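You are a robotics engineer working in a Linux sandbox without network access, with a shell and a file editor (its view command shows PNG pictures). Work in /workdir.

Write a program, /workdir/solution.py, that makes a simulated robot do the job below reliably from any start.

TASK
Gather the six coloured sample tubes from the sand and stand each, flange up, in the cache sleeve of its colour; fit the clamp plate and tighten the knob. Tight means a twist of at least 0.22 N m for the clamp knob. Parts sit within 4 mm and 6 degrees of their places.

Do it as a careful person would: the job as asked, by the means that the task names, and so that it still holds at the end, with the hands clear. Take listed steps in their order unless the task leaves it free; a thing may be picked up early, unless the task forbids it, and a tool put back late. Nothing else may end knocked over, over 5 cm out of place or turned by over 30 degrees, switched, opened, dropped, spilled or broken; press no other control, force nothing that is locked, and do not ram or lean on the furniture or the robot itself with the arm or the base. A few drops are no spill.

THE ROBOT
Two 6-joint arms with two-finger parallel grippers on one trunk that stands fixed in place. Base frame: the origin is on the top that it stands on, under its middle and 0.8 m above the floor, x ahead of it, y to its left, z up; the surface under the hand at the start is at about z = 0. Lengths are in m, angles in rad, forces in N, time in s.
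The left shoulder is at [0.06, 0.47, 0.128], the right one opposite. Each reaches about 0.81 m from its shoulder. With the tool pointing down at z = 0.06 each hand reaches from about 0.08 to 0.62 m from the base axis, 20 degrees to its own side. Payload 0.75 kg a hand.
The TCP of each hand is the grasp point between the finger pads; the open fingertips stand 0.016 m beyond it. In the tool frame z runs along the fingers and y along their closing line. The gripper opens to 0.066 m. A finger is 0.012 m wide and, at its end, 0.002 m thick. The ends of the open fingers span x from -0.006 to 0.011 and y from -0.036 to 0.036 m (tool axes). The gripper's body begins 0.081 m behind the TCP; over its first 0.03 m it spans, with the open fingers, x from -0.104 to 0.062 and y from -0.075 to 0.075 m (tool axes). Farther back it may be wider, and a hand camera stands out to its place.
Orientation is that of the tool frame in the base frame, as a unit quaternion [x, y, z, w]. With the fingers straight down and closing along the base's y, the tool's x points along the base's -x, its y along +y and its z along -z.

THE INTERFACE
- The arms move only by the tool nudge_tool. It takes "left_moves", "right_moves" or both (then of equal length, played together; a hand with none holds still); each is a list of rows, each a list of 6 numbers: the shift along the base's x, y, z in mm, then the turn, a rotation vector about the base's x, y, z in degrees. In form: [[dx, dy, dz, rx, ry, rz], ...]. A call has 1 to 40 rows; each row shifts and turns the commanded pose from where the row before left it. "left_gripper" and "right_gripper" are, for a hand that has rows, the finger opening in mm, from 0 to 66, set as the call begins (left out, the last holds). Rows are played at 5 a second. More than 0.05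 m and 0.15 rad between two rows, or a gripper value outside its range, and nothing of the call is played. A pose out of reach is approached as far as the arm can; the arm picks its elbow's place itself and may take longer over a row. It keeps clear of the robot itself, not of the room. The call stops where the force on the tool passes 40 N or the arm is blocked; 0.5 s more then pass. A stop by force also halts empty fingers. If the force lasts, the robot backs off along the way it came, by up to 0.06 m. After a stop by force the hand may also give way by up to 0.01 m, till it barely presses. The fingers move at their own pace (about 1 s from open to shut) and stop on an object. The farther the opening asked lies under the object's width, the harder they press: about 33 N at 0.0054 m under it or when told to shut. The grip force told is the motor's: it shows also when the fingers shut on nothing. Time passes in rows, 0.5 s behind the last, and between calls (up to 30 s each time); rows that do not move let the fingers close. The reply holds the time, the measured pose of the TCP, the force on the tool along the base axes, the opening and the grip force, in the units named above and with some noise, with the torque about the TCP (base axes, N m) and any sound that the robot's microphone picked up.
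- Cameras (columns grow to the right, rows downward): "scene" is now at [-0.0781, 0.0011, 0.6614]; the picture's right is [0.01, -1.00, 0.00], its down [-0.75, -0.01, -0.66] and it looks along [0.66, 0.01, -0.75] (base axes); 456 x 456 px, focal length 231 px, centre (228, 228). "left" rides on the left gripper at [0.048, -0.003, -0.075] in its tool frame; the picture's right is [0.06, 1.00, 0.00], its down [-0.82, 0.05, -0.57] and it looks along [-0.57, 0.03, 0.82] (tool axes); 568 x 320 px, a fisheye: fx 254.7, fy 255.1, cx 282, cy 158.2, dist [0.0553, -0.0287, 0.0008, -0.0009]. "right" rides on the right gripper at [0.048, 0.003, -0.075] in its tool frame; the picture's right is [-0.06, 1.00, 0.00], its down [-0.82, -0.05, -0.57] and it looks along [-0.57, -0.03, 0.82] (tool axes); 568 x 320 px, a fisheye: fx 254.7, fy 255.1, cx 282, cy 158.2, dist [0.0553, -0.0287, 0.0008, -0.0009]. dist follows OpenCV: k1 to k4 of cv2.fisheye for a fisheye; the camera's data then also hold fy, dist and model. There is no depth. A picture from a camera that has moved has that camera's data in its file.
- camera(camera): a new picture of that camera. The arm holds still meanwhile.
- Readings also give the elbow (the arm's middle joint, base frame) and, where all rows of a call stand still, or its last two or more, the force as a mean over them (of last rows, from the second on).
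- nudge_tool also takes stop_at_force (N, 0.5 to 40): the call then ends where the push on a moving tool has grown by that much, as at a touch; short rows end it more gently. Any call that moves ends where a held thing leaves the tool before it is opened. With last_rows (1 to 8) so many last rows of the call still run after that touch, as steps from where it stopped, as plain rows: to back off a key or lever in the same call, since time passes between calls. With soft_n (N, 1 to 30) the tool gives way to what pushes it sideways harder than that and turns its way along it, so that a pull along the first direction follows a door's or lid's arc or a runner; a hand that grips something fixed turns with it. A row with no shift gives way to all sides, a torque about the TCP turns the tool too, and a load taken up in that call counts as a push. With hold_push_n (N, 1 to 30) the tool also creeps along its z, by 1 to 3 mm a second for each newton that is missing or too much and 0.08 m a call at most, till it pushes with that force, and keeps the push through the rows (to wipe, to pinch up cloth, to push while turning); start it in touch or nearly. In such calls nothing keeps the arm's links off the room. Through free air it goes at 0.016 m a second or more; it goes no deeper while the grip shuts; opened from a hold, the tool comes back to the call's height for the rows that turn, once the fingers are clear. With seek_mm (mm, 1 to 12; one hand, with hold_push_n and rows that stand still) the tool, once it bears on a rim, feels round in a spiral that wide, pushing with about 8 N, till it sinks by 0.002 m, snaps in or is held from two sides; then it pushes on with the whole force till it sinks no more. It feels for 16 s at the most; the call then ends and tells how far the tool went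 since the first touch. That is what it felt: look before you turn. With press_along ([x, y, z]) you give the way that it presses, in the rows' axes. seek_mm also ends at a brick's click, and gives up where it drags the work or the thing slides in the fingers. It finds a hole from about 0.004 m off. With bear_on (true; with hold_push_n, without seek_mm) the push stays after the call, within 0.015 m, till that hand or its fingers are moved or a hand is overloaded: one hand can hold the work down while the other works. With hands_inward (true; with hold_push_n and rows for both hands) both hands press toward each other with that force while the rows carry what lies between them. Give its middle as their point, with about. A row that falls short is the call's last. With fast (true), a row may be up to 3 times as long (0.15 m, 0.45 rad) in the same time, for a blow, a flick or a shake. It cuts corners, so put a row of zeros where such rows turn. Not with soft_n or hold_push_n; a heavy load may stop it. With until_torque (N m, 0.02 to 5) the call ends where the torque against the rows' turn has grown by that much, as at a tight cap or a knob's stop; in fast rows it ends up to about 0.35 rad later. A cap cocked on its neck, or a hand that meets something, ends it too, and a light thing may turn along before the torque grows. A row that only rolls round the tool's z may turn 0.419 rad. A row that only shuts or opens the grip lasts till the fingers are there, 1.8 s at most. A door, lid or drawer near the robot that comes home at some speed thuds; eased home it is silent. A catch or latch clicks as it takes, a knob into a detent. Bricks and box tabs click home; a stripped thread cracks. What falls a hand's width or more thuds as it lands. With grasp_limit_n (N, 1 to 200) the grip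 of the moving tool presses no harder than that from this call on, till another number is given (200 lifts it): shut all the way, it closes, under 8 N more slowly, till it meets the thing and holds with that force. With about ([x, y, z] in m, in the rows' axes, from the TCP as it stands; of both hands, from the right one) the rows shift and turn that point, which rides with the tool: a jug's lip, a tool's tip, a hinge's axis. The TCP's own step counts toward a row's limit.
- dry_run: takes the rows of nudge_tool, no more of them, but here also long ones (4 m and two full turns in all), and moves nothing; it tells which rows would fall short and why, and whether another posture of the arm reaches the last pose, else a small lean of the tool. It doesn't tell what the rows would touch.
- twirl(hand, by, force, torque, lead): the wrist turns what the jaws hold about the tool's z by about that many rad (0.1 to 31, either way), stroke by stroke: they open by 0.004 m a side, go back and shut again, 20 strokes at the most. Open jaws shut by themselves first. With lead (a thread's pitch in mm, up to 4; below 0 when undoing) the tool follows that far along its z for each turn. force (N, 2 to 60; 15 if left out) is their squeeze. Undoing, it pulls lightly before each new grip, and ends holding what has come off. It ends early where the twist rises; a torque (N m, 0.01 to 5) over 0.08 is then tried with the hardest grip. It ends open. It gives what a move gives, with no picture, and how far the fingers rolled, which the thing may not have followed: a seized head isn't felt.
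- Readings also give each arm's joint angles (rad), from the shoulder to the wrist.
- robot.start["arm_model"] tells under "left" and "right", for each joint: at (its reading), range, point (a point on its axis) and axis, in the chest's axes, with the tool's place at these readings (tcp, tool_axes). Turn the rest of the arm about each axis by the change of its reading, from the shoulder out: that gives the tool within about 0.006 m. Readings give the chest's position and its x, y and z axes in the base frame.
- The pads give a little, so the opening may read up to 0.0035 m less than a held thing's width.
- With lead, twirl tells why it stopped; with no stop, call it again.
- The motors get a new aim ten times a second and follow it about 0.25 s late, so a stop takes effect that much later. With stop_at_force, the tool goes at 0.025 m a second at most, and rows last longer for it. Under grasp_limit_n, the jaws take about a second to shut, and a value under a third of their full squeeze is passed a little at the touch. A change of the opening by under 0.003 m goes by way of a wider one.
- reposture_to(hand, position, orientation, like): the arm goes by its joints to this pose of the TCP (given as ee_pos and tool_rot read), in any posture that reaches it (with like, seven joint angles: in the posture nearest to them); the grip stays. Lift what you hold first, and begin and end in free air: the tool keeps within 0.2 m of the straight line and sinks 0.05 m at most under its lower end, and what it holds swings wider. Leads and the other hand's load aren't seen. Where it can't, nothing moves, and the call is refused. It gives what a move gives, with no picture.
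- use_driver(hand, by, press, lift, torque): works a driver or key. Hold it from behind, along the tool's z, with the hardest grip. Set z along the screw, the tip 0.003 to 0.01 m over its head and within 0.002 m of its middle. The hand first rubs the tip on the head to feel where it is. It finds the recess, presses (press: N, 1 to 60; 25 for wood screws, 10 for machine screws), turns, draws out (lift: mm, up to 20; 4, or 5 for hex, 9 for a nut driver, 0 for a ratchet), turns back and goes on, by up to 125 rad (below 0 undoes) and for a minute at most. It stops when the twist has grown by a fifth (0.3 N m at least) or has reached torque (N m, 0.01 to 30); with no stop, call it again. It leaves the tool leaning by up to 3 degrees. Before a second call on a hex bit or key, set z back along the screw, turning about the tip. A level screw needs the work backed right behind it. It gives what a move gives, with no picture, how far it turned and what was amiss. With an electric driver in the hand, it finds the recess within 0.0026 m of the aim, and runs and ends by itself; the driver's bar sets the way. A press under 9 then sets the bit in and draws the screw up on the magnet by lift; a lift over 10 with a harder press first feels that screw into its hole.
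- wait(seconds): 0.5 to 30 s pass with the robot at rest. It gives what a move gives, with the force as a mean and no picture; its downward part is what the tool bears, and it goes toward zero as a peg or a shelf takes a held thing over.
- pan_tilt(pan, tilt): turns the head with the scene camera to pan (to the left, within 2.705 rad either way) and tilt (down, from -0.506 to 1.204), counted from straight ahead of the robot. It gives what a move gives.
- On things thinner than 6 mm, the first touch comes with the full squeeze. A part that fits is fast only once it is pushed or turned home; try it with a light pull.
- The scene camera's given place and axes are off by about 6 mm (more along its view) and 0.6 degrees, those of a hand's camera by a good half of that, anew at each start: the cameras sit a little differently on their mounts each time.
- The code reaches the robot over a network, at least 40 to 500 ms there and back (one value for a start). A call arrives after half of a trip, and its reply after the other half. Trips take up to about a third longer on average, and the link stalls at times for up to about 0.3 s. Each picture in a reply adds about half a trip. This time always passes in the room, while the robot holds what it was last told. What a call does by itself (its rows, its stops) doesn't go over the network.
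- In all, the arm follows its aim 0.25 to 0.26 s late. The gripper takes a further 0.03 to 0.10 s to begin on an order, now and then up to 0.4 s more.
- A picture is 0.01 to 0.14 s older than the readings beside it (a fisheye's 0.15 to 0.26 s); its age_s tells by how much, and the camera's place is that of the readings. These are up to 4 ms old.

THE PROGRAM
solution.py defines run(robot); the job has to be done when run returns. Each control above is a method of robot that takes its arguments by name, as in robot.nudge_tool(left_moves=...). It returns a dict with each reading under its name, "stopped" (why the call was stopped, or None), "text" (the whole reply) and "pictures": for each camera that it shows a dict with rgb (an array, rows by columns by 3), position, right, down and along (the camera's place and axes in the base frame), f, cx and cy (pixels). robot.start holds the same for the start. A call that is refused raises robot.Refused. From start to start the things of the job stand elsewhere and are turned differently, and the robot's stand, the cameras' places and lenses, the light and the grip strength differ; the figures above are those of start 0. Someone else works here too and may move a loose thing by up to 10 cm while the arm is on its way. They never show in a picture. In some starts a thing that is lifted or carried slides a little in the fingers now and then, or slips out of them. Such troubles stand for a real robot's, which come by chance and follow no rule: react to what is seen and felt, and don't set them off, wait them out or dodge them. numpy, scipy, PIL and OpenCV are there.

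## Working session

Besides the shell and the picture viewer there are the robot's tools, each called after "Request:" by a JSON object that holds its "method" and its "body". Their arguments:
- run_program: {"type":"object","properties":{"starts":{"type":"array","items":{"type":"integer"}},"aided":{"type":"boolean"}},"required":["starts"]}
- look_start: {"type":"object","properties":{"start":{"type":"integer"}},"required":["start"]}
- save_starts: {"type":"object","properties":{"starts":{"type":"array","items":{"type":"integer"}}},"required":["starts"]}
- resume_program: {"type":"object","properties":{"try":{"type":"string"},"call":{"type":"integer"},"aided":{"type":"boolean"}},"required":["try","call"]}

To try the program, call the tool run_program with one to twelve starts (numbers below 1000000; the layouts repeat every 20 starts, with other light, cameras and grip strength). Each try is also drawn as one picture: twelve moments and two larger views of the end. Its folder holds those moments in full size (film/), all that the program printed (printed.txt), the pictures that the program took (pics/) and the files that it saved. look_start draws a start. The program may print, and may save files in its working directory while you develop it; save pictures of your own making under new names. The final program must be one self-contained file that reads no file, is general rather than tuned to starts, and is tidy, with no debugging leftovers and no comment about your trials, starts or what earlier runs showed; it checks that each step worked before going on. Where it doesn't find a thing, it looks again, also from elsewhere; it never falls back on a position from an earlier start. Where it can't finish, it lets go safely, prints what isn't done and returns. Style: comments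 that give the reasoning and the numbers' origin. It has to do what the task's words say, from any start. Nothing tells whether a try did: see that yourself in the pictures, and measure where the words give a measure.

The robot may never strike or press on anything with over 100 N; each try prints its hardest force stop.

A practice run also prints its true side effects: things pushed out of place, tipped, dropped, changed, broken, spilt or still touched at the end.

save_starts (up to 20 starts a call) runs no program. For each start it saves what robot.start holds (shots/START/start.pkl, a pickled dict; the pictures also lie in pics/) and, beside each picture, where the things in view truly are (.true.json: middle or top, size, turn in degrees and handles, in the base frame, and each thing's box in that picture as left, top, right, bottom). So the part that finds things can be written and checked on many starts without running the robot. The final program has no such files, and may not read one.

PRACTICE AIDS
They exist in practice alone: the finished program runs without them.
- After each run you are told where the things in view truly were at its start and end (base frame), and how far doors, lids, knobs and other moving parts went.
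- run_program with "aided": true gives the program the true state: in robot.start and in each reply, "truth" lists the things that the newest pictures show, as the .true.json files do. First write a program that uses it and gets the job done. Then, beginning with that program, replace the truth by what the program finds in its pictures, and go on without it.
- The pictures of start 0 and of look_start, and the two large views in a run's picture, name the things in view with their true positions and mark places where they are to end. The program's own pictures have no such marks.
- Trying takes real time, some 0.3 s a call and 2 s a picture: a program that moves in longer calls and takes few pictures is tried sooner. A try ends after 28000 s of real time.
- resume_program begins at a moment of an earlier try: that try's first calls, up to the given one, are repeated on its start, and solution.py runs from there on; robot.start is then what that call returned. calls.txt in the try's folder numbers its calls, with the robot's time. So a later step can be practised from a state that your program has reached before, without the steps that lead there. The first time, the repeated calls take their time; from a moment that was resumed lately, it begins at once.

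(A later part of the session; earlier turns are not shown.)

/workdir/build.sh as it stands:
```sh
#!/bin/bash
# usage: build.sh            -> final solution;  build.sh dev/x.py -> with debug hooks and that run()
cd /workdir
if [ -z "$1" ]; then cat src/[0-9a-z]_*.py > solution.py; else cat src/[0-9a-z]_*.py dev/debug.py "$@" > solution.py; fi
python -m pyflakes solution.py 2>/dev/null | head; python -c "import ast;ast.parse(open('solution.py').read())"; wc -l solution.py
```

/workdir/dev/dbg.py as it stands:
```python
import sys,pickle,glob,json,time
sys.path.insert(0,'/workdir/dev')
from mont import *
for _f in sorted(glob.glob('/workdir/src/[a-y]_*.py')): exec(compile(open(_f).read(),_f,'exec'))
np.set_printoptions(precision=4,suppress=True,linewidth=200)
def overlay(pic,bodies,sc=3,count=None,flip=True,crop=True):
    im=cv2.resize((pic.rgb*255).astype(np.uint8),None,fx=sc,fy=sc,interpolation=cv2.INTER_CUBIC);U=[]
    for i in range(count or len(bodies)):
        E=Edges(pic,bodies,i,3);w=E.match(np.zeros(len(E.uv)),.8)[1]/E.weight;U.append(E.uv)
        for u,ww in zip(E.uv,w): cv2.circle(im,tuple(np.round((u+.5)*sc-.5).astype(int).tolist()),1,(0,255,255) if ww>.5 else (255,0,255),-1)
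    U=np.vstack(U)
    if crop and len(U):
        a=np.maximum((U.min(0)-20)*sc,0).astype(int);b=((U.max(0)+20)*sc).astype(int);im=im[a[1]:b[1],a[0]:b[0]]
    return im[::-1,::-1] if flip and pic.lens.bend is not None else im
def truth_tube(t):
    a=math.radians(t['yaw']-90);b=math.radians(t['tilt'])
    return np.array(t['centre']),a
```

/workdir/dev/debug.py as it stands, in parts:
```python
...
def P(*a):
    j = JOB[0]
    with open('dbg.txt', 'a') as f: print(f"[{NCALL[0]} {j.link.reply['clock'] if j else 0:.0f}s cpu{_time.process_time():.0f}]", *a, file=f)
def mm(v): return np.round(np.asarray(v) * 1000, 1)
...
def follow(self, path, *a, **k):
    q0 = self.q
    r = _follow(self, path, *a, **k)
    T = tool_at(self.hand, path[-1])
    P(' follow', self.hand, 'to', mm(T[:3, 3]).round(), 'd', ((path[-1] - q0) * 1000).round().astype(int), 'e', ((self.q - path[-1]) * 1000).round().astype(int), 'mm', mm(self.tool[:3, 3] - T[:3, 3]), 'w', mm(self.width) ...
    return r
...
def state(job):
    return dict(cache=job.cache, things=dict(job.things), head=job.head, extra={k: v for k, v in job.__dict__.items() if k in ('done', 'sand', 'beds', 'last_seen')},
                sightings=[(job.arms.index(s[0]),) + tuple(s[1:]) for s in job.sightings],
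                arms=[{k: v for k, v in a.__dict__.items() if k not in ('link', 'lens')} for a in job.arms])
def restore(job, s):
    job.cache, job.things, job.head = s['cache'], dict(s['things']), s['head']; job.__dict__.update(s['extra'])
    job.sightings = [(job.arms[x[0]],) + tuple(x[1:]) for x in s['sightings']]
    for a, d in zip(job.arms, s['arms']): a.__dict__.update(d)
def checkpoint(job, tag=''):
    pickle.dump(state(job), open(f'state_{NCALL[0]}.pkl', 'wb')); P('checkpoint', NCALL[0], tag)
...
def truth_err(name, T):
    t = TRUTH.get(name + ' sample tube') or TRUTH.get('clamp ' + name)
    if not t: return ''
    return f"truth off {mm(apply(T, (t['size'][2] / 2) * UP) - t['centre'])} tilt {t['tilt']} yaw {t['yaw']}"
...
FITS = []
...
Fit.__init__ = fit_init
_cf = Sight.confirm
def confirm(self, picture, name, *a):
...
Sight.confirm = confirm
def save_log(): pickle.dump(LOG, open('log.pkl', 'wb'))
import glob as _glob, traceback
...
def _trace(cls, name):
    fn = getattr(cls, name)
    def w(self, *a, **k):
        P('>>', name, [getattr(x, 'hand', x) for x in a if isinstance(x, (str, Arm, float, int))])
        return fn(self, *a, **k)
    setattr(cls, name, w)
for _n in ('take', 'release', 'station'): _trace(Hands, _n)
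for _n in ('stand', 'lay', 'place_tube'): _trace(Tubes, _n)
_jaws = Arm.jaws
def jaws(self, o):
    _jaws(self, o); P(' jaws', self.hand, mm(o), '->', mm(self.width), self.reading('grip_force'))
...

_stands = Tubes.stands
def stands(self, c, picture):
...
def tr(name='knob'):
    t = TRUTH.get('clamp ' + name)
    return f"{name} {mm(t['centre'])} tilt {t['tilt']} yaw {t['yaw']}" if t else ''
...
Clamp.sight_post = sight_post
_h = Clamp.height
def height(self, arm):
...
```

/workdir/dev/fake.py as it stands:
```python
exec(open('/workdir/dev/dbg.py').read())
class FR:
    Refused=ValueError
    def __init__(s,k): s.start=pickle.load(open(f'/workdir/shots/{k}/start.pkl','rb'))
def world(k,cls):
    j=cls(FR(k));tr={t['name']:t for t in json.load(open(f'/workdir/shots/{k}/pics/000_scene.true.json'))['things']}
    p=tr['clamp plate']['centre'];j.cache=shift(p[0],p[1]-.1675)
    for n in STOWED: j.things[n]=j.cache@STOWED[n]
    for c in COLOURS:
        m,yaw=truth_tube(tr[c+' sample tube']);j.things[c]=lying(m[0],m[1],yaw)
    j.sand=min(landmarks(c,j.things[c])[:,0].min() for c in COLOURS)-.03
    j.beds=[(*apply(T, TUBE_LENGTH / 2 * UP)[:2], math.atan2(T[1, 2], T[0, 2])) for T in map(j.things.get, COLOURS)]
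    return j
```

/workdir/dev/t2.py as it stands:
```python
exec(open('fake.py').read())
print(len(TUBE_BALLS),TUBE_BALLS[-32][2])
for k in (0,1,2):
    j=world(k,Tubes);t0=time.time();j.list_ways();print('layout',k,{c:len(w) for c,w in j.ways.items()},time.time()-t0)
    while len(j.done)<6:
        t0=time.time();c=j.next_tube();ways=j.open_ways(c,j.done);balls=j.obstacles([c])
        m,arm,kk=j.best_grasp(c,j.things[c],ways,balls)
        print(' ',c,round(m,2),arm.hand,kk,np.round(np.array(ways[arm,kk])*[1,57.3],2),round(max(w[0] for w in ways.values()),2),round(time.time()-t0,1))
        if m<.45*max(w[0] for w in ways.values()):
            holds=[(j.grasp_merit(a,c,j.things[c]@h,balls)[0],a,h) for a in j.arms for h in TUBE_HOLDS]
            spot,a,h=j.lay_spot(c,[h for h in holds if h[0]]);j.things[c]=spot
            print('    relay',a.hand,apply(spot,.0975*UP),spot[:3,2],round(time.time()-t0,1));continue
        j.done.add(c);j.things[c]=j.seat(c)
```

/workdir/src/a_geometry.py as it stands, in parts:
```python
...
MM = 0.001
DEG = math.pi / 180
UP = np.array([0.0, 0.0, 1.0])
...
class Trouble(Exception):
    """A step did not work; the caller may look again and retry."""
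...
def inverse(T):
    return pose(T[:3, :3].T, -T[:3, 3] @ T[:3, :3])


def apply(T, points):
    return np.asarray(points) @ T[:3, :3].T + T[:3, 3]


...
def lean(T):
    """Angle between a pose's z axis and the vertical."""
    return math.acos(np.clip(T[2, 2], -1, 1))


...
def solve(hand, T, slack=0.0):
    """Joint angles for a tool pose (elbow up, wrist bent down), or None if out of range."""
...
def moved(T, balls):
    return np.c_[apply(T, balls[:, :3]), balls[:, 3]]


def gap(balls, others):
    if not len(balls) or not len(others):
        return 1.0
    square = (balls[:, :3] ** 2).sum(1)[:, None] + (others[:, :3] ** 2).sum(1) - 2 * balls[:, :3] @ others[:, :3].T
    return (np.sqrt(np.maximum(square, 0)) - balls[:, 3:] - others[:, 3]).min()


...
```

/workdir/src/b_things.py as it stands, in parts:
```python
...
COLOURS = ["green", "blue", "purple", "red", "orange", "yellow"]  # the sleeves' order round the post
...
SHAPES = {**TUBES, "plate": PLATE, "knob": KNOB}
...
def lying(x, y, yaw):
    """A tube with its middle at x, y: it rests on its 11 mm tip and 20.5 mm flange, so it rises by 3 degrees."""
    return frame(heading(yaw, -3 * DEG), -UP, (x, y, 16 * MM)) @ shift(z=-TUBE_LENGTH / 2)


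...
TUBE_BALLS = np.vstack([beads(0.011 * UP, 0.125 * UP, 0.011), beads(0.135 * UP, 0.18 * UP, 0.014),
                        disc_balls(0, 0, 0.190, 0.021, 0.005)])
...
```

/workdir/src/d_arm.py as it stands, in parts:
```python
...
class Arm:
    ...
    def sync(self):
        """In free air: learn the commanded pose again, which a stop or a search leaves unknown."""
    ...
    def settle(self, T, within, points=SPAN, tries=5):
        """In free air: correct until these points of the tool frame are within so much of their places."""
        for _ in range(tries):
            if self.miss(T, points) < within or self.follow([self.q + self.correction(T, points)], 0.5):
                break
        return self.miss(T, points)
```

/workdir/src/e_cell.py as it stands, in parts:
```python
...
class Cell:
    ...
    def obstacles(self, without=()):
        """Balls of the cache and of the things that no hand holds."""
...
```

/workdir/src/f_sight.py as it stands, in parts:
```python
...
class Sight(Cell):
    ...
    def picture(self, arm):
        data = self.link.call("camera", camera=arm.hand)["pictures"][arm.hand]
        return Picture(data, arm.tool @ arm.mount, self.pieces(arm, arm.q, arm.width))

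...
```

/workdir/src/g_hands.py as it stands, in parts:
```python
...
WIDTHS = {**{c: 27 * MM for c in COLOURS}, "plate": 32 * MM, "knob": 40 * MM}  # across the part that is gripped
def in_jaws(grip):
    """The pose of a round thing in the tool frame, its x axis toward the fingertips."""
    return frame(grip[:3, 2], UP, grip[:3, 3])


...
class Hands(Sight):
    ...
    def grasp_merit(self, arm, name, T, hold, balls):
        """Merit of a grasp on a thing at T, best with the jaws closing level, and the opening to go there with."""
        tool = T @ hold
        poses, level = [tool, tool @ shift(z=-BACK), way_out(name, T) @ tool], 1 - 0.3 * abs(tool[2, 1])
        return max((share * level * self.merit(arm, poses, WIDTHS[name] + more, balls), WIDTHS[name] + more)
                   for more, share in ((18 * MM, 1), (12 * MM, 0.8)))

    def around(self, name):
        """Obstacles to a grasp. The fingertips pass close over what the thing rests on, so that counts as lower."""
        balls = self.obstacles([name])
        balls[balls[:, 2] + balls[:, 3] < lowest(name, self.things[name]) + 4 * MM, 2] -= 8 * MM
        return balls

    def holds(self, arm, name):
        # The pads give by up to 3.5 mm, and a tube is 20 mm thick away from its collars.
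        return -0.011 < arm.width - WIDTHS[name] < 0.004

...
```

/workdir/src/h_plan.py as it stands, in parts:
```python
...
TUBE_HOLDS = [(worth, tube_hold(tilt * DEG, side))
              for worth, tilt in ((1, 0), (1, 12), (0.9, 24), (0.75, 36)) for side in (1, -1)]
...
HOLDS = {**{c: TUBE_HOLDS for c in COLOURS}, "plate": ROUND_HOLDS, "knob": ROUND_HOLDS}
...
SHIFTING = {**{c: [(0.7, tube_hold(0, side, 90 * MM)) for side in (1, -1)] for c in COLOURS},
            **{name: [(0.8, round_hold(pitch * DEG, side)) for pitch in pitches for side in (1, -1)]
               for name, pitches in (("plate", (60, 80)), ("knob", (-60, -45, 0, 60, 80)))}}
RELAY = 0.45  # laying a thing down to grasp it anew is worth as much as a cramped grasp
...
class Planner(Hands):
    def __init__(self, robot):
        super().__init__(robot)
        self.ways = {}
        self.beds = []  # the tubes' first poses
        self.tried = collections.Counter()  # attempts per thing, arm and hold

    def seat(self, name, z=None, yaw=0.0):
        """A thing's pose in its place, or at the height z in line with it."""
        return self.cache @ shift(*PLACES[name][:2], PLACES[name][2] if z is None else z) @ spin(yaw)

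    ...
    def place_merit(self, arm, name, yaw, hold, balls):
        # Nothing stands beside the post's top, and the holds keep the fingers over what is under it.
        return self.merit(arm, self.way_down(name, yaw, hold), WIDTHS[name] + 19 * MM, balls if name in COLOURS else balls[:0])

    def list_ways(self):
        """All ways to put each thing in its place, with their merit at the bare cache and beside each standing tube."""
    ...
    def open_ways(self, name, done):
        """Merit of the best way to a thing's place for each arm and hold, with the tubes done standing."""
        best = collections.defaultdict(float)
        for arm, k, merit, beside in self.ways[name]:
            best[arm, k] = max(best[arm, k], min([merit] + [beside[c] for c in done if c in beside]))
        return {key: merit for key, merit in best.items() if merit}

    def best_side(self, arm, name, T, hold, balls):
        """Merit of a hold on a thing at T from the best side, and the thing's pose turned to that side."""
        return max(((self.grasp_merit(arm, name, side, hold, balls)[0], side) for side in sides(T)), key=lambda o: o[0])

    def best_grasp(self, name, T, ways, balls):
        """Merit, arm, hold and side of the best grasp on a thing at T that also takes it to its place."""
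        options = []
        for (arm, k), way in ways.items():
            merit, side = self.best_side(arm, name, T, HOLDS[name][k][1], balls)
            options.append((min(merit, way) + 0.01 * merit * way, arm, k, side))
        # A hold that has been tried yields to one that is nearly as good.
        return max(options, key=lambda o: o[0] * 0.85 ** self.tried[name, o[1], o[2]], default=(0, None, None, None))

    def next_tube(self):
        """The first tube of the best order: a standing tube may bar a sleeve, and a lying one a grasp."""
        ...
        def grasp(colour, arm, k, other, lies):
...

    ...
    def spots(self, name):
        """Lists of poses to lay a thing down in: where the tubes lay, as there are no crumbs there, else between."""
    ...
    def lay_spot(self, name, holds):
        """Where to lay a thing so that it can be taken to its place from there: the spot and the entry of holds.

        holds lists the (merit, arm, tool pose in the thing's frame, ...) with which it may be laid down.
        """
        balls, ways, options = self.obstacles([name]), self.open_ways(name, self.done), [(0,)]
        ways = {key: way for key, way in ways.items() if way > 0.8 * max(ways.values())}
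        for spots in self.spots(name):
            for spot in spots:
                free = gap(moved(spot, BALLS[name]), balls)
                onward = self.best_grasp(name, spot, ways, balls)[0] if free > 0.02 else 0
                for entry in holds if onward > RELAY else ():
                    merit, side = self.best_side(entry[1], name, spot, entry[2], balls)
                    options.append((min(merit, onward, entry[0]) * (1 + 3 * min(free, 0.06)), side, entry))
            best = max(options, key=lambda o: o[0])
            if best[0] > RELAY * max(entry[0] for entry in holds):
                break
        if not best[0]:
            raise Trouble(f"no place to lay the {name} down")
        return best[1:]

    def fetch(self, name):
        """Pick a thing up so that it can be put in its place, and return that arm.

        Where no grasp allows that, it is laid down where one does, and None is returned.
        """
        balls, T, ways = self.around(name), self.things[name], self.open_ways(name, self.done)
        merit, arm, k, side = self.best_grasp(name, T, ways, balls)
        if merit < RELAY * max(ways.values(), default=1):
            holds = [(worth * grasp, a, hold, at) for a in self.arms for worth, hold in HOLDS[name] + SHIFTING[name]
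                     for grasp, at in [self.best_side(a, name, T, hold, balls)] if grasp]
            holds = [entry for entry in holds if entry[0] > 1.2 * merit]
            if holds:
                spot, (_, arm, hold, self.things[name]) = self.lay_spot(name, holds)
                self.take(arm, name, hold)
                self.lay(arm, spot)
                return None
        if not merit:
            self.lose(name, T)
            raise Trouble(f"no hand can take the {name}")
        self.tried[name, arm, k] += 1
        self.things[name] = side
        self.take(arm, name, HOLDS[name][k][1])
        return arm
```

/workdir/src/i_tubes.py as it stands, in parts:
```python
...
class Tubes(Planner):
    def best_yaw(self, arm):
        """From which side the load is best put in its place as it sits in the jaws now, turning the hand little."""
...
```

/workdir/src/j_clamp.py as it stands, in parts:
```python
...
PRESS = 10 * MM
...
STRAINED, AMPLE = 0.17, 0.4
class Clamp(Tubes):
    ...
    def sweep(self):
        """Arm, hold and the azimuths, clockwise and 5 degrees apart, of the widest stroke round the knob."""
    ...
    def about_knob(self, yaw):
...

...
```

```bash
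        """Let go of the load at T. It is done once watcher's camera sees it there, within the task's 4 mm."""
        name = arm.load
        self.release(arm, T)
        picture = self.picture(watcher)
        camera, others = picture.camera, self.bodies(name)
        fit = Fit(picture, lambda x: (camera @ small(x[:6]), [(SHAPES[name], T @ small(x[6:])), *others]),
                  np.r_[[1.5 * MM] * 3, [0.3 * DEG] * 3, 1 * MM, 1 * MM, 8 * MM, DEG, DEG, 1e-5], 2)
        if fit.share[0] < FAIR or fit.found[0] < 20 or abs(fit.x[8]) > 4 * MM:
            self.lose(name, T)
            raise Trouble(f"the {name} is not seen in its place")
        self.done.add(name)
EOF
rm -f src/i_clamp.py
cat > src/j_clamp.py <<'EOF'


# ---------------------------------------------------------------- the plate and the knob

# The hand presses down while it turns the knob, or the light cache would slide round on the sand at 0.3 N m.
PRESS = 10 * MM
# The joints' friction puts 0.07 N m of noise on each reading of the twist. Five readings over STRAINED among the
# last ten come only once the knob has been wound 30 degrees onto its seat, at 0.012 N m a degree, which is past
# the 0.22 N m asked for and where weak jaws begin to slip. Strong jaws stop sooner, at two readings over AMPLE.
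STRAINED, AMPLE = 0.17, 0.4


class Clamp(Tubes):
    def __init__(self, robot):
        super().__init__(robot)
        self.twist = None  # what the knob was tightened with, once it is tight

    def sight_post(self, arm):
        """With the plate on: measure the post and the knob, held over the stud or sitting on it, in one picture."""
        picture, held = self.picture(arm), arm.load == "knob"
        camera, plate = picture.camera, self.things["plate"]
        knob = arm.tool @ arm.grip if held else self.things["knob"]

        def place(x):
            post = shift(*x[:3])
            return camera @ pose(turn(x[3:6])), [(KNOB, (knob if held else post @ knob) @ small(x[6:])),
                                                 (PLATE, post @ plate), (CACHE, post @ self.cache)]

        aside = 4 * MM if held else 0.5 * MM
        fit = Fit(picture, place, np.r_[4 * MM, 4 * MM, 1 * MM, [0.3 * DEG] * 3, aside, aside, 4 * MM, 2 * DEG, 2 * DEG, 1e-5],
                  3, (14, 8, 4, 3))
        if min(fit.share[:2]) < FAIR:
            return False
        self.move_cache(shift(*fit.x[:2]) @ self.cache)
        knob = shift(z=-fit.x[2]) @ fit.bodies[0][1]
        if held:
            arm.grip = in_jaws(inverse(arm.tool) @ knob)
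        else:
            self.things["knob"] = self.seat("knob", (inverse(self.cache) @ knob)[2, 3])
        return True

    def fit(self, arm):
        """Lower the hole of the plate or knob in the jaws onto the stud, whose round tip finds it from 1 mm off.

        Sliding about on the tip would drag the light cache along, so after a miss the hand lifts and
        dips again, at spots that fill a growing circle evenly, as a sunflower's seeds do.
        """
        name, yaw = arm.load, self.best_yaw(arm)
        rest = PLACES[name][2] + THREAD * (name == "knob")

        def tool(z, aside=(0, 0, 0)):
            return shift(*aside) @ self.seat(name, z, yaw) @ inverse(arm.grip)

        self.travel(arm, solve(arm.hand, tool(HOVER[name]), 0.1))
        self.watch(arm, arm)
        for k in range(30):
            aside = 0.8 * MM * math.sqrt(max(k - 2, 0)) * heading(k * 137.5 * DEG)
            arm.glide(tool(STUD_TOP + 5 * MM, aside), 0.3)
            self.check_load(arm)
            if name == "knob":
                self.sight_post(arm)
            hole = apply(arm.grip, [(0, 0, 0), (0.01, 0, 0), (0, 0.01, 0)])
            arm.settle(tool(STUD_TOP + 5 * MM, aside), 0.8 * MM, hole, 3)
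            arm.glide(tool(STUD_TOP - 10 * MM, aside), 0.15, free=False)
            # The hand also sinks where the thing gives way in the jaws, so that is measured anew.
            self.watch(arm, arm)
            if self.in_line(arm)[1] < STUD_TOP - 4 * MM:
                arm.glide(tool(rest - 2 * MM), 0.2, free=False)
                self.watch(arm, arm)
                if self.in_line(arm)[1] < rest + 5 * MM:
                    return self.leave(arm, self.seat(name, rest), arm)
        raise Trouble(f"the {name} does not go onto the stud")

    def sweep(self):
        """Arm, hold and the azimuths, clockwise and 5 degrees apart, of the widest stroke round the knob."""
        options, balls = [], self.obstacles()
        for arm, (_, hold) in itertools.product(self.arms, ROUND_HOLDS):
            options += [(arm, hold, list(yaws)) for fine, yaws in itertools.groupby(
                np.arange(180, -180, -5) * DEG, lambda yaw: self.place_merit(arm, "knob", yaw, hold, balls) > 0.7) if fine]
        if not options:
            raise Trouble("no hand can turn the knob")
        return max(options, key=lambda o: len(o[2]))

    def about_knob(self, yaw):
        return self.things["knob"] @ spin(yaw)

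    def knob_gap(self, arm):
        """Look at the knob on the stud: how far it still is over the plate."""
        if not (self.sight_post(arm) or self.sight_post(arm)):
            self.lose("knob", self.things["knob"])
            raise Trouble("the knob is not seen on the stud")
        return (inverse(self.seat("knob")) @ self.things["knob"])[2, 3]

    def stroke(self, arm, yaws, twists, close):
        """Grip the knob and go round with it, adding readings to twists; returns the twist if it has got tight.

        While it is not close to its seat and turns freely, seven steps are made at once.
        """
        arm.jaws(0)
        if not self.holds(arm, "knob"):
            raise Trouble("the jaws missed the knob")
        hold, twist = inverse(self.about_knob(yaws[0])) @ arm.tool, None
        arc = [solve(arm.hand, self.about_knob(yaw) @ hold, 0.15) for yaw in yaws]
        stopped = arm.follow(arc[:1], 0.25, free=False, press=PRESS)
        while len(arc) > 1 and not (twist or stopped):
            wary = close or max(twists[-2:]) - np.median(twists) > STRAINED
            steps = min(1 if wary else 7, len(arc) - 1)
            stopped = arm.follow(arc[1:1 + steps], 0.25 if wary else 0.7, free=False, press=PRESS)
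            arc = arc[steps:]
            twists.append(arm.reading("torque")[2])
            strain = np.sort(twists[-10:]) - np.median(twists)
            if strain[-5] > STRAINED or strain[-2] > AMPLE:
                twist = strain[-3:].mean()
        arm.follow(arc[:1], 0.25, free=False)
        arm.jaws(WIDTHS["knob"] + 18 * MM)
        arm.sync()
        return twist, yaws[-len(arc):]

    def tighten(self):
        """Screw the knob down stroke by stroke: 7 mm at 1.25 mm a turn take some 25 of them."""
        arm, hold, yaws = self.sweep()
        self.travel(arm, solve(arm.hand, shift(z=0.035) @ self.about_knob(yaws[0]) @ hold, 0.1), OPEN)
        twists, twist = [0.0] * 10, None
        try:
            arm.glide(self.about_knob(yaws[0]) @ hold, 0.3)
            for _ in range(50):
                over = self.knob_gap(arm)
                if twist:
                    break
                arm.settle(self.about_knob(yaws[0]) @ hold, 2 * MM, tries=2)
                # The picture tells the height to 0.4 mm, and a stroke takes it down by as much.
                twist, rest = self.stroke(arm, yaws, twists, over < 0.8 * MM)
                arm.follow([solve(arm.hand, self.about_knob(yaw) @ hold, 0.15) for yaw in yaws[::-1][len(rest) - 1:]])
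        finally:
            arm.jaws(OPEN)
            arm.glide(shift(z=0.035) @ arm.tool, 0.3, free=False)
        if not twist or over > 1.5 * MM:
            raise Trouble("the knob does not get down onto the plate")
        self.twist = twist
EOF
cat > src/k_job.py <<'EOF'


# ---------------------------------------------------------------- the whole job

# The order to look for things in: a colour that may be mistaken comes after those that it is mistaken for.
SEARCH = ["plate", "yellow", "red", "green", "blue", "purple", "orange", "knob"]
PATIENCE = 20  # steps that may go wrong before the job is given up


class Job(Clamp):
    def survey(self):
        """Calibrate the arms, find all things and plan; after a trouble it goes on where it stopped."""
        if len(self.sightings) < 12:
            self.sightings = []
            self.calibrate()
        overview = self.overview()
        for name in SEARCH:
            if name not in self.things:
                self.locate(name, overview)
        self.beds = [self.things[colour] for colour in COLOURS]
        self.list_ways()

    def count_loads(self):
        """A thing that has left the fingers is lost under where they were."""
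        for arm in self.arms:
            if arm.load and not self.holds(arm, arm.load):
                name, middle = arm.load, apply(arm.tool @ arm.grip, SHAPES[arm.load].middle)
                self.lose(name, self.seat(name) if self.in_line(arm)[0] < 0.02 else resting(name, *middle[:2])[0])
                arm.load = None

    def put_down(self, arm):
        self.lift_clear(arm)
        self.watch(arm, arm)
        self.lay(arm, self.lay_spot(arm.load, [(1, arm, inverse(arm.grip))])[0])

    def take_stock(self):
        """Get the hands empty and know again where everything is."""
        self.count_loads()
        for arm in self.arms:
            if arm.load:
                self.lift_clear(arm)
        if self.follow_cache() > 10 * MM:
            self.list_ways()
        for arm in self.arms:
            if arm.load:
                self.put_down(arm)

    def step(self):
        """Do the next thing that is to be done."""
        missing = [name for name in SEARCH if name not in self.things]
        if missing:
            self.locate(missing[0])
        elif not self.done >= set(COLOURS):
            arm = self.fetch(self.next_tube())
            if arm:
                self.stand(arm)
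        elif "plate" not in self.done or "knob" not in self.done:
            if "plate" not in self.done:
                self.take_stock()  # the plate hides the stud, so the cache's place has to be known beforehand
            arm = self.fetch("knob" if "plate" in self.done else "plate")
            if arm:
                self.fit(arm)
        else:
            self.tighten()

    def work(self):
        troubles, unsure = 0, False
        for _ in range(100):
            if self.twist or troubles > PATIENCE:
                break
            try:
                if not self.ways:
                    self.survey()
                elif unsure:
                    self.take_stock()
                else:
                    self.step()
                unsure = False
            except Trouble as trouble:
                print(f"Looking again, since {trouble}.")
                troubles, unsure = troubles + 1, True

    def let_go(self, arm):
        """Lay the load down, or at least let it down onto what is under it before the jaws open."""
        try:
            self.put_down(arm)
        except Trouble:
            if arm.load:
                T, balls = arm.tool @ arm.grip, self.obstacles()
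                while lowest(arm.load, T) > 4 * MM and gap(moved(T, BALLS[arm.load]), balls) > 4 * MM:
                    T = shift(z=-3 * MM) @ T
                arm.glide(T @ inverse(arm.grip), 0.3, free=False)
                self.release(arm, T)

    def finish(self):
        """Leave the hands empty and clear, and say how the job stands."""
        self.count_loads()
        for arm in sorted(self.arms, key=lambda arm: not arm.load):
            try:
                if arm.load:
                    self.let_go(arm)
                self.park(arm)
            except Trouble as trouble:
                print(f"At the end, {trouble}.")
        left = [f"the {name}{' tube' * (name in COLOURS)} is not in its place" for name in SHAPES if name not in self.done]
        if not self.twist:
            print("Not done:", "; ".join(left + ["the knob is not tight"]) + ".")
        else:
            print(f"Done: the tubes stand in their sleeves, the plate is on, the knob took about {self.twist:.2f} N m.")


def run(robot):
    job = Job(robot)
    try:
        job.work()
    finally:
        job.finish()
EOF
python - <<'EOF'
def sub(path, old, new, count=1):
    s = open(path).read()
    assert old in s, (path, old)
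    open(path, 'w').write(s.replace(old, new, count))
sub('src/a_geometry.py', 'import functools', 'import collections\nimport functools')
sub('src/b_things.py', '''STOWED = {"plate": shift(0, 0.1675, 0.044), "knob": shift(-0.082, 0.087, FLOOR)}
''', '''PEG = np.array([0, 0.1675, 0.037])
STOWED = {"plate": shift(*PEG + 7 * MM * UP), "knob": shift(-0.082, 0.087, FLOOR)}
''')
sub('src/b_things.py', 'PEG_BALLS = np.vstack([disc_balls(0, 0.1675, 0.037, 0.022, 0.007), (0, 0.1675, 0.05, 0.004)])', 'PEG_BALLS = np.vstack([disc_balls(*PEG, 0.022, 0.007), (*PEG + 0.013 * UP, 0.004)])')
EOF
./build.sh
```

```text
1937 solution.py
```

```bash
cd /workdir && python - <<'EOF'
def sub(path, old, new, count=1):
    s = open(path).read()
    assert old in s, (path, old)
    open(path, 'w').write(s.replace(old, new, count))
p='src/j_clamp.py'
sub(p, '''    def stroke(self, arm, yaws, twists, close):
        """Grip the knob and go round with it, adding readings to twists; returns the twist if it has got tight.
''', '''    def stroke(self, arm, hold, yaws, twists, close):
        """Turn the knob through yaws and come back open, adding readings to twists; returns the twist once it is tight.
''')
sub(p, '''        arm.jaws(0)
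        if not self.holds(arm, "knob"):
            raise Trouble("the jaws missed the knob")
        hold, twist = inverse(self.about_knob(yaws[0])) @ arm.tool, None
        arc = [solve(arm.hand, self.about_knob(yaw) @ hold, 0.15) for yaw in yaws]
        stopped = arm.follow(arc[:1], 0.25, free=False, press=PRESS)
        while len(arc) > 1 and not (twist or stopped):
            wary = close or max(twists[-2:]) - np.median(twists) > STRAINED
            steps = min(1 if wary else 7, len(arc) - 1)
            stopped = arm.follow(arc[1:1 + steps], 0.25 if wary else 0.7, free=False, press=PRESS)
            arc = arc[steps:]
''', '''        arm.settle(self.about_knob(yaws[0]) @ hold, 2 * MM, tries=2)
        arm.jaws(0)
        if not self.holds(arm, "knob"):
            raise Trouble("the jaws missed the knob")
        out, back = ([solve(arm.hand, self.about_knob(yaw) @ h, 0.15) for yaw in yaws]
                     for h in (inverse(self.about_knob(yaws[0])) @ arm.tool, hold))
        k, twist, stopped = 0, None, arm.follow(out[:1], 0.25, free=False, press=PRESS)
        while k < len(yaws) - 1 and not (twist or stopped):
            wary = close or max(twists[-2:]) - np.median(twists) > STRAINED
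            steps = out[k + 1:][:1 if wary else 7]
            stopped = arm.follow(steps, 0.25 if wary else 0.7, free=False, press=PRESS)
            k += len(steps)
''')
sub(p, '''        arm.follow(arc[:1], 0.25, free=False)
        arm.jaws(WIDTHS["knob"] + 18 * MM)
        arm.sync()
        return twist, yaws[-len(arc):]
''', '''        arm.follow([out[k]], 0.25, free=False)
        arm.jaws(WIDTHS["knob"] + 18 * MM)
        arm.sync()
        arm.follow(back[k::-1])
        return twist
''')
sub(p, '''                arm.settle(self.about_knob(yaws[0]) @ hold, 2 * MM, tries=2)
                # The picture tells the height to 0.4 mm, and a stroke takes it down by as much.
                twist, rest = self.stroke(arm, yaws, twists, over < 0.8 * MM)
                arm.follow([solve(arm.hand, self.about_knob(yaw) @ hold, 0.15) for yaw in yaws[::-1][len(rest) - 1:]])
''', '''                # The picture tells the height to 0.4 mm, and a stroke takes it down by as much.
                twist = self.stroke(arm, hold, yaws, twists, over < 0.8 * MM)
''')
s=open('dev/debug.py').read()
s=s.replace("('done', 'sand', 'beds', 'last_seen')","('done', 'beds', 'lost', 'eyes', 'tried', 'twist')")
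s=s.replace("dict(s['things']), s['head']; job.__dict__.update(s['extra'])","dict(s['things']), s['head']; job.__dict__.update(s['extra'])\n    if job.beds and len(job.beds[0]) == 3: job.beds = [lying(*b) for b in job.beds]")
a,b=s.index("_cf = Sight.confirm"),s.index("def save_log")
s=s[:a]+'''_cf = Sight.find
def find(self, picture, name, *a):
    FITS.clear(); share, T = _cf(self, picture, name, *a)
    P('find', picture.n, name, round(share, 2), 'at', mm(apply(T, SHAPES[name].middle)).round(), 'lean', round(lean(T) / DEG), truth_err(name, T), len(FITS), [(f[0][0], int(f[1][0])) for f in sorted(FITS, reverse=True)[:4]])
    return share, T
Sight.find = find
_fc = Sight.follow_cache
def follow_cache(self):
    FITS.clear(); r = _fc(self); P('follow_cache', mm(r), FITS); return r
Sight.follow_cache = follow_cache
'''+s[b:]
s=s.replace("for _n in ('take', 'release', 'station'): _trace(Hands, _n)\nfor _n in ('stand', 'lay', 'place_tube'): _trace(Tubes, _n)","for _n in ('take', 'release', 'station', 'lay'): _trace(Hands, _n)\n_trace(Tubes, 'stand'); _trace(Planner, 'fetch'); _trace(Sight, 'locate')")
a,b=s.index("_stands = Tubes.stands"),s.index("_Tinit")
s=s[:a]+'''_leave = Tubes.leave
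def leave(self, arm, T, w):
    FITS.clear(); name = arm.load
    try: return _leave(self, arm, T, w)
    finally: P('leave', name, name in self.done, FITS, truth_err(name, T))
Tubes.leave = leave
def _cp(name):
    fn = getattr(Job, name)
    def w(self):
        checkpoint(self, f'{name} done {len(self.done)}'); return fn(self)
    setattr(Job, name, w)
_cp('step'); _cp('take_stock'); _cp('finish')
'''+s[b:]
a=s.index("_h = Clamp.height")
s=s[:a]+'''_h = Tubes.in_line
def in_line(self, arm):
    r = _h(self, arm); P('in_line', arm.load, mm(r), tr(arm.load)); return r
Tubes.in_line = in_line
for _n in ('fit', 'tighten'): _trace(Clamp, _n)
_st = Clamp.stroke
def stroke(self, arm, hold, yaws, twists, close):
    n = len(twists)
    try: return _st(self, arm, hold, yaws, twists, close)
    finally: P('stroke', arm.hand, round(yaws[0] / DEG), round(yaws[-1] / DEG), close, 'median', np.median(twists).round(2), (np.array(twists[n:]) * 100).round().astype(int).tolist(), tr()); checkpoint(self, 'stroke')
Clamp.stroke = stroke
_run = run
def run(robot):
    global Job
    class J(Job):
        def __init__(s, r): super().__init__(r); JOB[0] = s
    Job0, Job = Job, J
    try: _run(robot)
    finally: save_log(); Job = Job0
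'''
open('dev/debug.py','w').write(s)
s=open('dev/fake.py').read()
s=s[:s.index("    j.sand=")]+"    j.beds=[j.things[c] for c in COLOURS]\n    return j\n"
open('dev/fake.py','w').write(s)
open('dev/t2.py','w').write('''exec(open('fake.py').read())
def az(T): return round(math.atan2(T[1,2],T[0,2])/DEG)
def hook(j):
    def take(arm,name,hold):
        T=j.things[name]@hold
        print('  take',name,arm.hand,'az',az(T),'dip',round(-math.asin(T[2,2])/DEG),np.round(j.grasp_merit(arm,name,j.things[name],hold,j.around(name)),2),end=' ')
        j.things.pop(name);arm.load,arm.grip=name,in_jaws(inverse(hold))
    def lay(arm,spot):
        print('lay',apply(spot,SHAPES[arm.load].middle),'lean',round(lean(spot)/DEG),az(spot),end=' ');j.things[arm.load]=spot;arm.load=None
    j.take,j.lay=take,lay
def do(j,name):
    t0=time.time();arm=j.fetch(name)
    if arm:
        yaw=j.best_yaw(arm);print('yaw',round(yaw/DEG),round(j.place_merit(arm,name,yaw,inverse(arm.grip),j.obstacles()),2),end=' ');arm.load=None;j.things[name]=j.seat(name);j.done.add(name)
    print('t',round(time.time()-t0,1))
if __name__=='__main__' and len(sys.argv)<2:
  for k in (0,1,2):
    j=world(k,Job);t0=time.time();j.list_ways();print('layout',k,{c:len(w) for c,w in j.ways.items()},time.time()-t0);hook(j)
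    while len(j.done)<6: do(j,j.next_tube())
    do(j,'plate');do(j,'knob');a,h,y=j.sweep();print(a.hand,round(-math.asin(h[2,2])/DEG),y[0]/DEG,y[-1]/DEG)
''')
EOF
./build.sh && cd dev && python t2.py
```

```text
1937 solution.py
layout 0 {'green': 32, 'blue': 66, 'purple': 128, 'red': 166, 'orange': 121, 'yellow': 66, 'plate': 52, 'knob': 52} 21.720242977142334
  take yellow right az -18 dip 87 [1.17 0.04] yaw 90 1.21 t 0.2
  take green left az -78 dip 81 [1.21 0.04] yaw -85 1.11 t 0.2Traceback (most recent call last):
  File "/workdir/dev/t2.py", line 19, in <module>
    while len(j.done)<6: do(j,j.next_tube())
                         ~~^^^^^^^^^^^^^^^^^
  File "/workdir/dev/t2.py", line 12, in do
    t0=time.time();arm=j.fetch(name)
                       ~~~~~~~^^^^^^
  File "/workdir/src/h_plan.py", line 166, in fetch
    spot, (_, arm, hold, self.things[name]) = self.lay_spot(name, holds)
                                              ~~~~~~~~~~~~~^^^^^^^^^^^^^
  File "/workdir/src/h_plan.py", line 151, in lay_spot
    raise Trouble(f"no place to lay the {name} down")
Trouble: no place to lay the blue down
```

```bash
cd /workdir && grep -h -A1 ">> lay" runs/013*/dbg.txt | cut -c1-110; grep -h ">> take\|>> lay" runs/013_start3/dbg.txt | cut -c1-70; cd dev && cat > t6.py <<'EOF'
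sys_argv=1
import sys; sys.argv.append('x')
exec(open('t2.py').read())
j=world(0,Job);j.list_ways();hook(j)
do(j,'yellow');do(j,'green')
ways=j.open_ways('blue',j.done);print({(a.hand,k):round(m,2) for (a,k),m in ways.items()})
balls=j.around('blue');T=j.things['blue']
print(j.best_grasp('blue',T,ways,balls)[:3])
print([(a.hand,k,round(j.best_side(a,'blue',T,h,balls)[0],2)) for a in j.arms for k,(w,h) in enumerate(HOLDS['blue']+SHIFTING['blue'])])
for sp in j.spots('blue'):
    print(len(sp))
    for s in sp:
        f=gap(moved(s,TUBE_BALLS),balls)
        if f>.0:
            g=j.best_grasp('blue',s,ways,balls)
            if g[0]>.2: print(apply(s,.0975*UP),az(s),round(f,3),round(g[0],2),g[1].hand,g[2],round(max(j.best_side(j.arms[1],'blue',s,h,balls)[0] for w,h in TUBE_HOLDS),2))
EOF
python t6.py | head -70
```

```text
[157 517s cpu171] >> lay ['right']
[158 530s cpu173]  follow right to [262. -35.  86.] d [  651    73  -127    73    49 -1052] e [-2 -1 -1  4  2 
--
[106 358s cpu123] >> lay ['right']
[107 367s cpu126] STOPPED nudge_tool stopped in row 16 (right hand): the held thing left the tool; the command
--
[125 421s cpu145] >> lay ['right']
[126 431s cpu146]  follow right to [299.  76.  84.] d [ 617  618 -940  182 -316 2047] e [ 1 16 -7  2  0  2] mm
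--
[86 286s cpu112] >> lay ['right']
[87 295s cpu113]  follow right to [ 322. -147.   87.] d [  303  -209   304    92  -108 -1405] e [ 3  3 -3 -5  
--
[107 341s cpu131] >> lay ['right']
[109 356s cpu134]  follow right to [286. 126.  87.] d [ 134  479 -861  424 -216 3041] e [ 3 -3  5 -3  3 -1] mm
--
[80 261s cpu102] >> lay ['right']
[81 275s cpu106]  follow right to [234.  86.  83.] d [ 761  462 -787    4   38 2021] e [ 1  2 -7 -4  7  3] mm 
[52 179s cpu89] >> take ['left', 'green']
[78 266s cpu107] >> take ['right', 'blue']
[86 286s cpu112] >> lay ['right']
[97 316s cpu126] >> take ['right', 'blue']
[107 341s cpu131] >> lay ['right']
[120 386s cpu146] >> take ['right', 'red']
[143 451s cpu161] >> take ['right', 'orange']
[167 526s cpu178] >> take ['right', 'yellow']
[191 586s cpu190] >> take ['left', 'blue']
[212 644s cpu204] >> take ['left', 'purple']
  take yellow right az -18 dip 87 [1.17 0.04] yaw 90 1.21 t 0.2
  take green left az -78 dip 81 [1.21 0.04] yaw -85 1.11 t 0.2
{('left', 0): np.float64(1.2), ('left', 1): np.float64(1.19), ('left', 2): np.float64(1.22), ('left', 3): np.float64(1.22), ('left', 4): np.float64(1.1), ('left', 5): np.float64(1.1), ('left', 6): np.float64(0.91), ('left', 7): np.float64(0.91)}
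(np.float64(0.0), <__main__.Arm object at 0x7ff3a0091010>, 0)
[('left', 0, np.float64(0.0)), ('left', 1, np.float64(0.0)), ('left', 2, np.float64(0.0)), ('left', 3, np.float64(0.0)), ('left', 4, np.float64(0.0)), ('left', 5, np.float64(0.0)), ('left', 6, np.float64(0.0)), ('left', 7, np.float64(0.0)), ('left', 8, np.float64(0.0)), ('left', 9, np.float64(0.0)), ('right', 0, np.float64(1.22)), ('right', 1, np.float64(1.17)), ('right', 2, np.float64(1.23)), ('right', 3, np.float64(1.14)), ('right', 4, np.float64(1.17)), ('right', 5, np.float64(1.13)), ('right', 6, np.float64(0.0)), ('right', 7, np.float64(0.0)), ('right', 8, np.float64(1.2)), ('right', 9, np.float64(1.18))]
12
[0.28  0.184 0.016] 102 0.041 1.22 left 3 0.0
[0.28  0.184 0.016] -78 0.033 1.22 left 2 0.76
404
[0.3   0.1   0.016] -90 0.001 0.21 left 0 0.1
[0.3   0.1   0.016] 90 0.007 1.23 left 3 0.0
[0.3   0.1   0.016] 120 0.02 1.23 left 3 0.0
[0.3   0.15  0.016] -90 0.01 1.23 left 2 0.56
[0.3   0.15  0.016] 60 0.006 0.97 left 0 0.0
[0.3   0.15  0.016] 90 0.019 1.23 left 2 0.0
[0.3   0.15  0.016] 120 0.009 1.23 left 3 0.0
[0.3   0.2   0.016] -120 0.013 1.23 left 2 1.17
[0.3   0.2   0.016] 60 0.005 1.23 left 2 0.0
[ 0.35  -0.2    0.016] 120 0.003 0.26 left 7 1.23
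[ 0.35  -0.15   0.016] 120 0.009 0.39 left 5 0.94
[ 0.35  -0.     0.016] 120 0.001 0.45 left 5 0.26
[0.35  0.2   0.016] -150 0.017 1.23 left 2 0.0
[0.35  0.25  0.016] -180 0.003 1.23 left 2 0.0
[0.4   0.2   0.016] -150 0.004 0.92 left 7 0.0
[0.4   0.25  0.016] -180 0.002 0.56 left 7 0.0
[0.4   0.25  0.016] -150 0.011 0.47 left 7 0.0
```

```bash
cd /workdir/dev && cat > t6.py <<'EOF'
import sys; sys.argv.append('x')
exec(open('t2.py').read())
j=world(0,Job);j.list_ways();hook(j)
do(j,'yellow');do(j,'green')
balls=j.around('blue');T=j.things['blue'];name='blue'
s=lying(.28,.184,-78*DEG)
print([(k,round(j.best_side(j.arms[1],'blue',s,h,balls)[0],2),round(j.best_side(j.arms[1],'blue',T,h,balls)[0],2)) for k,(w,h) in enumerate(HOLDS['blue']+SHIFTING['blue'])])
EOF
python t6.py | head -70; for k in 0 1 2; do python - <<EOF
exec(open('fake.py').read())
j=world($k,Job)
print({c:(apply(j.things[c],.0975*UP)[:2].round(3).tolist(),round(math.atan2(j.things[c][1,2],j.things[c][0,2])/DEG)) for c in COLOURS})
EOF
done
```

```text
  take yellow right az -18 dip 87 [1.17 0.04] yaw 90 1.21 t 0.2
  take green left az -78 dip 81 [1.21 0.04] yaw -85 1.11 t 0.2
[(0, np.float64(0.0), np.float64(1.22)), (1, np.float64(0.0), np.float64(1.17)), (2, np.float64(0.0), np.float64(1.23)), (3, np.float64(0.0), np.float64(1.14)), (4, np.float64(0.0), np.float64(1.17)), (5, np.float64(0.0), np.float64(1.13)), (6, np.float64(0.69), np.float64(0.0)), (7, np.float64(0.76), np.float64(0.0)), (8, np.float64(0.0), np.float64(1.2)), (9, np.float64(0.0), np.float64(1.18))]
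{'green': ([0.28, 0.184], 102), 'blue': ([0.419, -0.215], -6), 'purple': ([0.456, 0.32], -156), 'red': ([0.262, -0.039], -90), 'orange': ([0.369, -0.079], -54), 'yellow': ([0.464, -0.33], -18)}
{'green': ([0.23, 0.134], 102), 'blue': ([0.369, -0.265], -6), 'purple': ([0.406, 0.27], -156), 'red': ([0.212, -0.089], -90), 'orange': ([0.319, -0.129], -54), 'yellow': ([0.414, -0.38], -18)}
{'green': ([0.28, 0.134], 102), 'blue': ([0.419, -0.265], -6), 'purple': ([0.456, 0.27], -156), 'red': ([0.262, -0.089], -90), 'orange': ([0.369, -0.129], -54), 'yellow': ([0.464, -0.38], -18)}
```

```bash
cd /workdir && cat > dev/ed.py <<'EOF'
def sub(path, old, new, count=1):
    path = '/workdir/' + path
    s = open(path).read()
    assert old in s, (path, old)
    open(path, 'w').write(s.replace(old, new, count))
EOF
python - <<'EOF'
exec(open('/workdir/dev/ed.py').read())
p='src/h_plan.py'
sub(p,'''            options = []
            for colour in sorted(left):
                merit = max((min(way, max(RELAY * way, min(grasp(colour, *key, c, c in left) for c in loose)))
                             for key, way in self.open_ways(colour, set(COLOURS) - left).items()), default=0)
''','''            # Laying a tube down anew is easier the fewer others lie about.
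            options, relay = [], RELAY * (1 - 0.05 * len(left))
            for colour in sorted(left):
                merit = max((min(way, max(relay * way, min(grasp(colour, *key, c, c in left) for c in loose)))
                             for key, way in self.open_ways(colour, set(COLOURS) - left).items()), default=0)
                # A tube that keeps giving trouble lets another one go first.
                merit *= max(0.05, 0.5 ** max(self.turns[colour, len(COLOURS) - len(left)] - 1, 0))
''')
sub(p,'''        self.tried = collections.Counter()  # attempts per thing, arm and hold
''','''        self.tried = collections.Counter()  # grasps per thing, arm and hold
        self.turns = collections.Counter()  # attempts per thing and number of things done
''')
sub(p,'''        merit, arm, k, side = self.best_grasp(name, T, ways, balls)
        if merit <''','''        merit, arm, k, side = self.best_grasp(name, T, ways, balls)
        self.turns[name, len(self.done)] += 1
        if merit <''')
sub(p,"for entry in holds if onward > RELAY else ():","for entry in holds if onward > 0.2 else ():")
sub('dev/debug.py',"'tried', 'twist')","'turns', 'twist')")
EOF
./build.sh; cd dev; python t2.py
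```

```text
1942 solution.py
layout 0 {'green': 32, 'blue': 66, 'purple': 128, 'red': 166, 'orange': 121, 'yellow': 66, 'plate': 52, 'knob': 52} 14.419142723083496
  take yellow right az -18 dip 87 [1.17 0.04] yaw 90 1.21 t 0.2
  take green left az -78 dip 81 [1.21 0.04] yaw -85 1.11 t 0.2
  take red right az 90 dip 81 [1.23 0.04] yaw 20 1.22 t 0.2
  take purple left az 24 dip 69 [1.05 0.04] yaw -110 1.22 t 0.3
  take orange right az 126 dip 81 [1.13 0.04] yaw 80 1.21 t 0.3
  take blue right az -6 dip 87 [1.22 0.04] lay [ 0.262 -0.039  0.016] lean 87 90 t 0.6
  take blue left az -90 dip 81 [1.23 0.04] yaw -100 1.19 t 0.3
  take plate left az 10 dip 40 [1.17 0.05] yaw -25 1.23 t 1.1
  take knob left az 0 dip 40 [1.2  0.06] yaw -25 1.23 t 1.8
left 35 0.0 -95.0
layout 1 {'green': 49, 'blue': 70, 'purple': 140, 'red': 169, 'orange': 139, 'yellow': 77, 'plate': 93, 'knob': 93} 19.81719398498535
  take green left az -78 dip 81 [1.21 0.04] yaw -95 1.14 t 0.1
  take purple left az 24 dip 69 [1.06 0.04] yaw 0 1.22 t 0.2
  take red right az 90 dip 81 [1.22 0.04] yaw 25 1.22 t 0.2
  take orange right az 126 dip 81 [1.13 0.04] yaw 90 1.22 t 0.2
  take yellow right az -18 dip 87 [1.14 0.04] yaw 105 1.19 t 0.2
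  take blue right az -6 dip 87 [1.22 0.04] lay [ 0.212 -0.089  0.016] lean 87 90 t 0.4
  take blue left az -90 dip 81 [1.23 0.04] yaw -105 1.21 t 0.2
  take plate left az 10 dip 40 [1.17 0.05] yaw -40 1.22 t 0.9
  take knob left az -80 dip 35 [1.11 0.06] yaw -30 1.23 t 1.9
right 35 115.0 -10.0
layout 2 {'green': 33, 'blue': 64, 'purple': 121, 'red': 169, 'orange': 126, 'yellow': 65, 'plate': 54, 'knob': 54} 14.66459584236145
  take yellow right az -18 dip 87 [1.13 0.04] yaw 85 1.19 t 0.2
  take red right az 90 dip 81 [1.23 0.04] yaw 20 1.22 t 0.2
  take orange right az 126 dip 81 [1.13 0.04] yaw 75 1.21 t 0.2
  take green left az -78 dip 81 [1.22 0.04] yaw -80 1.06 t 0.1
  take purple left az 24 dip 69 [1.06 0.04] yaw -85 1.22 t 0.2
  take blue right az -6 dip 87 [1.22 0.04] lay [ 0.262 -0.089  0.016] lean 87 90 t 0.3
  take blue left az -90 dip 81 [1.22 0.04] yaw -95 1.2 t 0.2
  take plate left az 10 dip 40 [1.17 0.05] yaw -50 1.17 t 0.6
  take knob left az 0 dip 40 [1.2  0.06] yaw -50 1.17 t 1.2
right 35 100.0 -5.0
```

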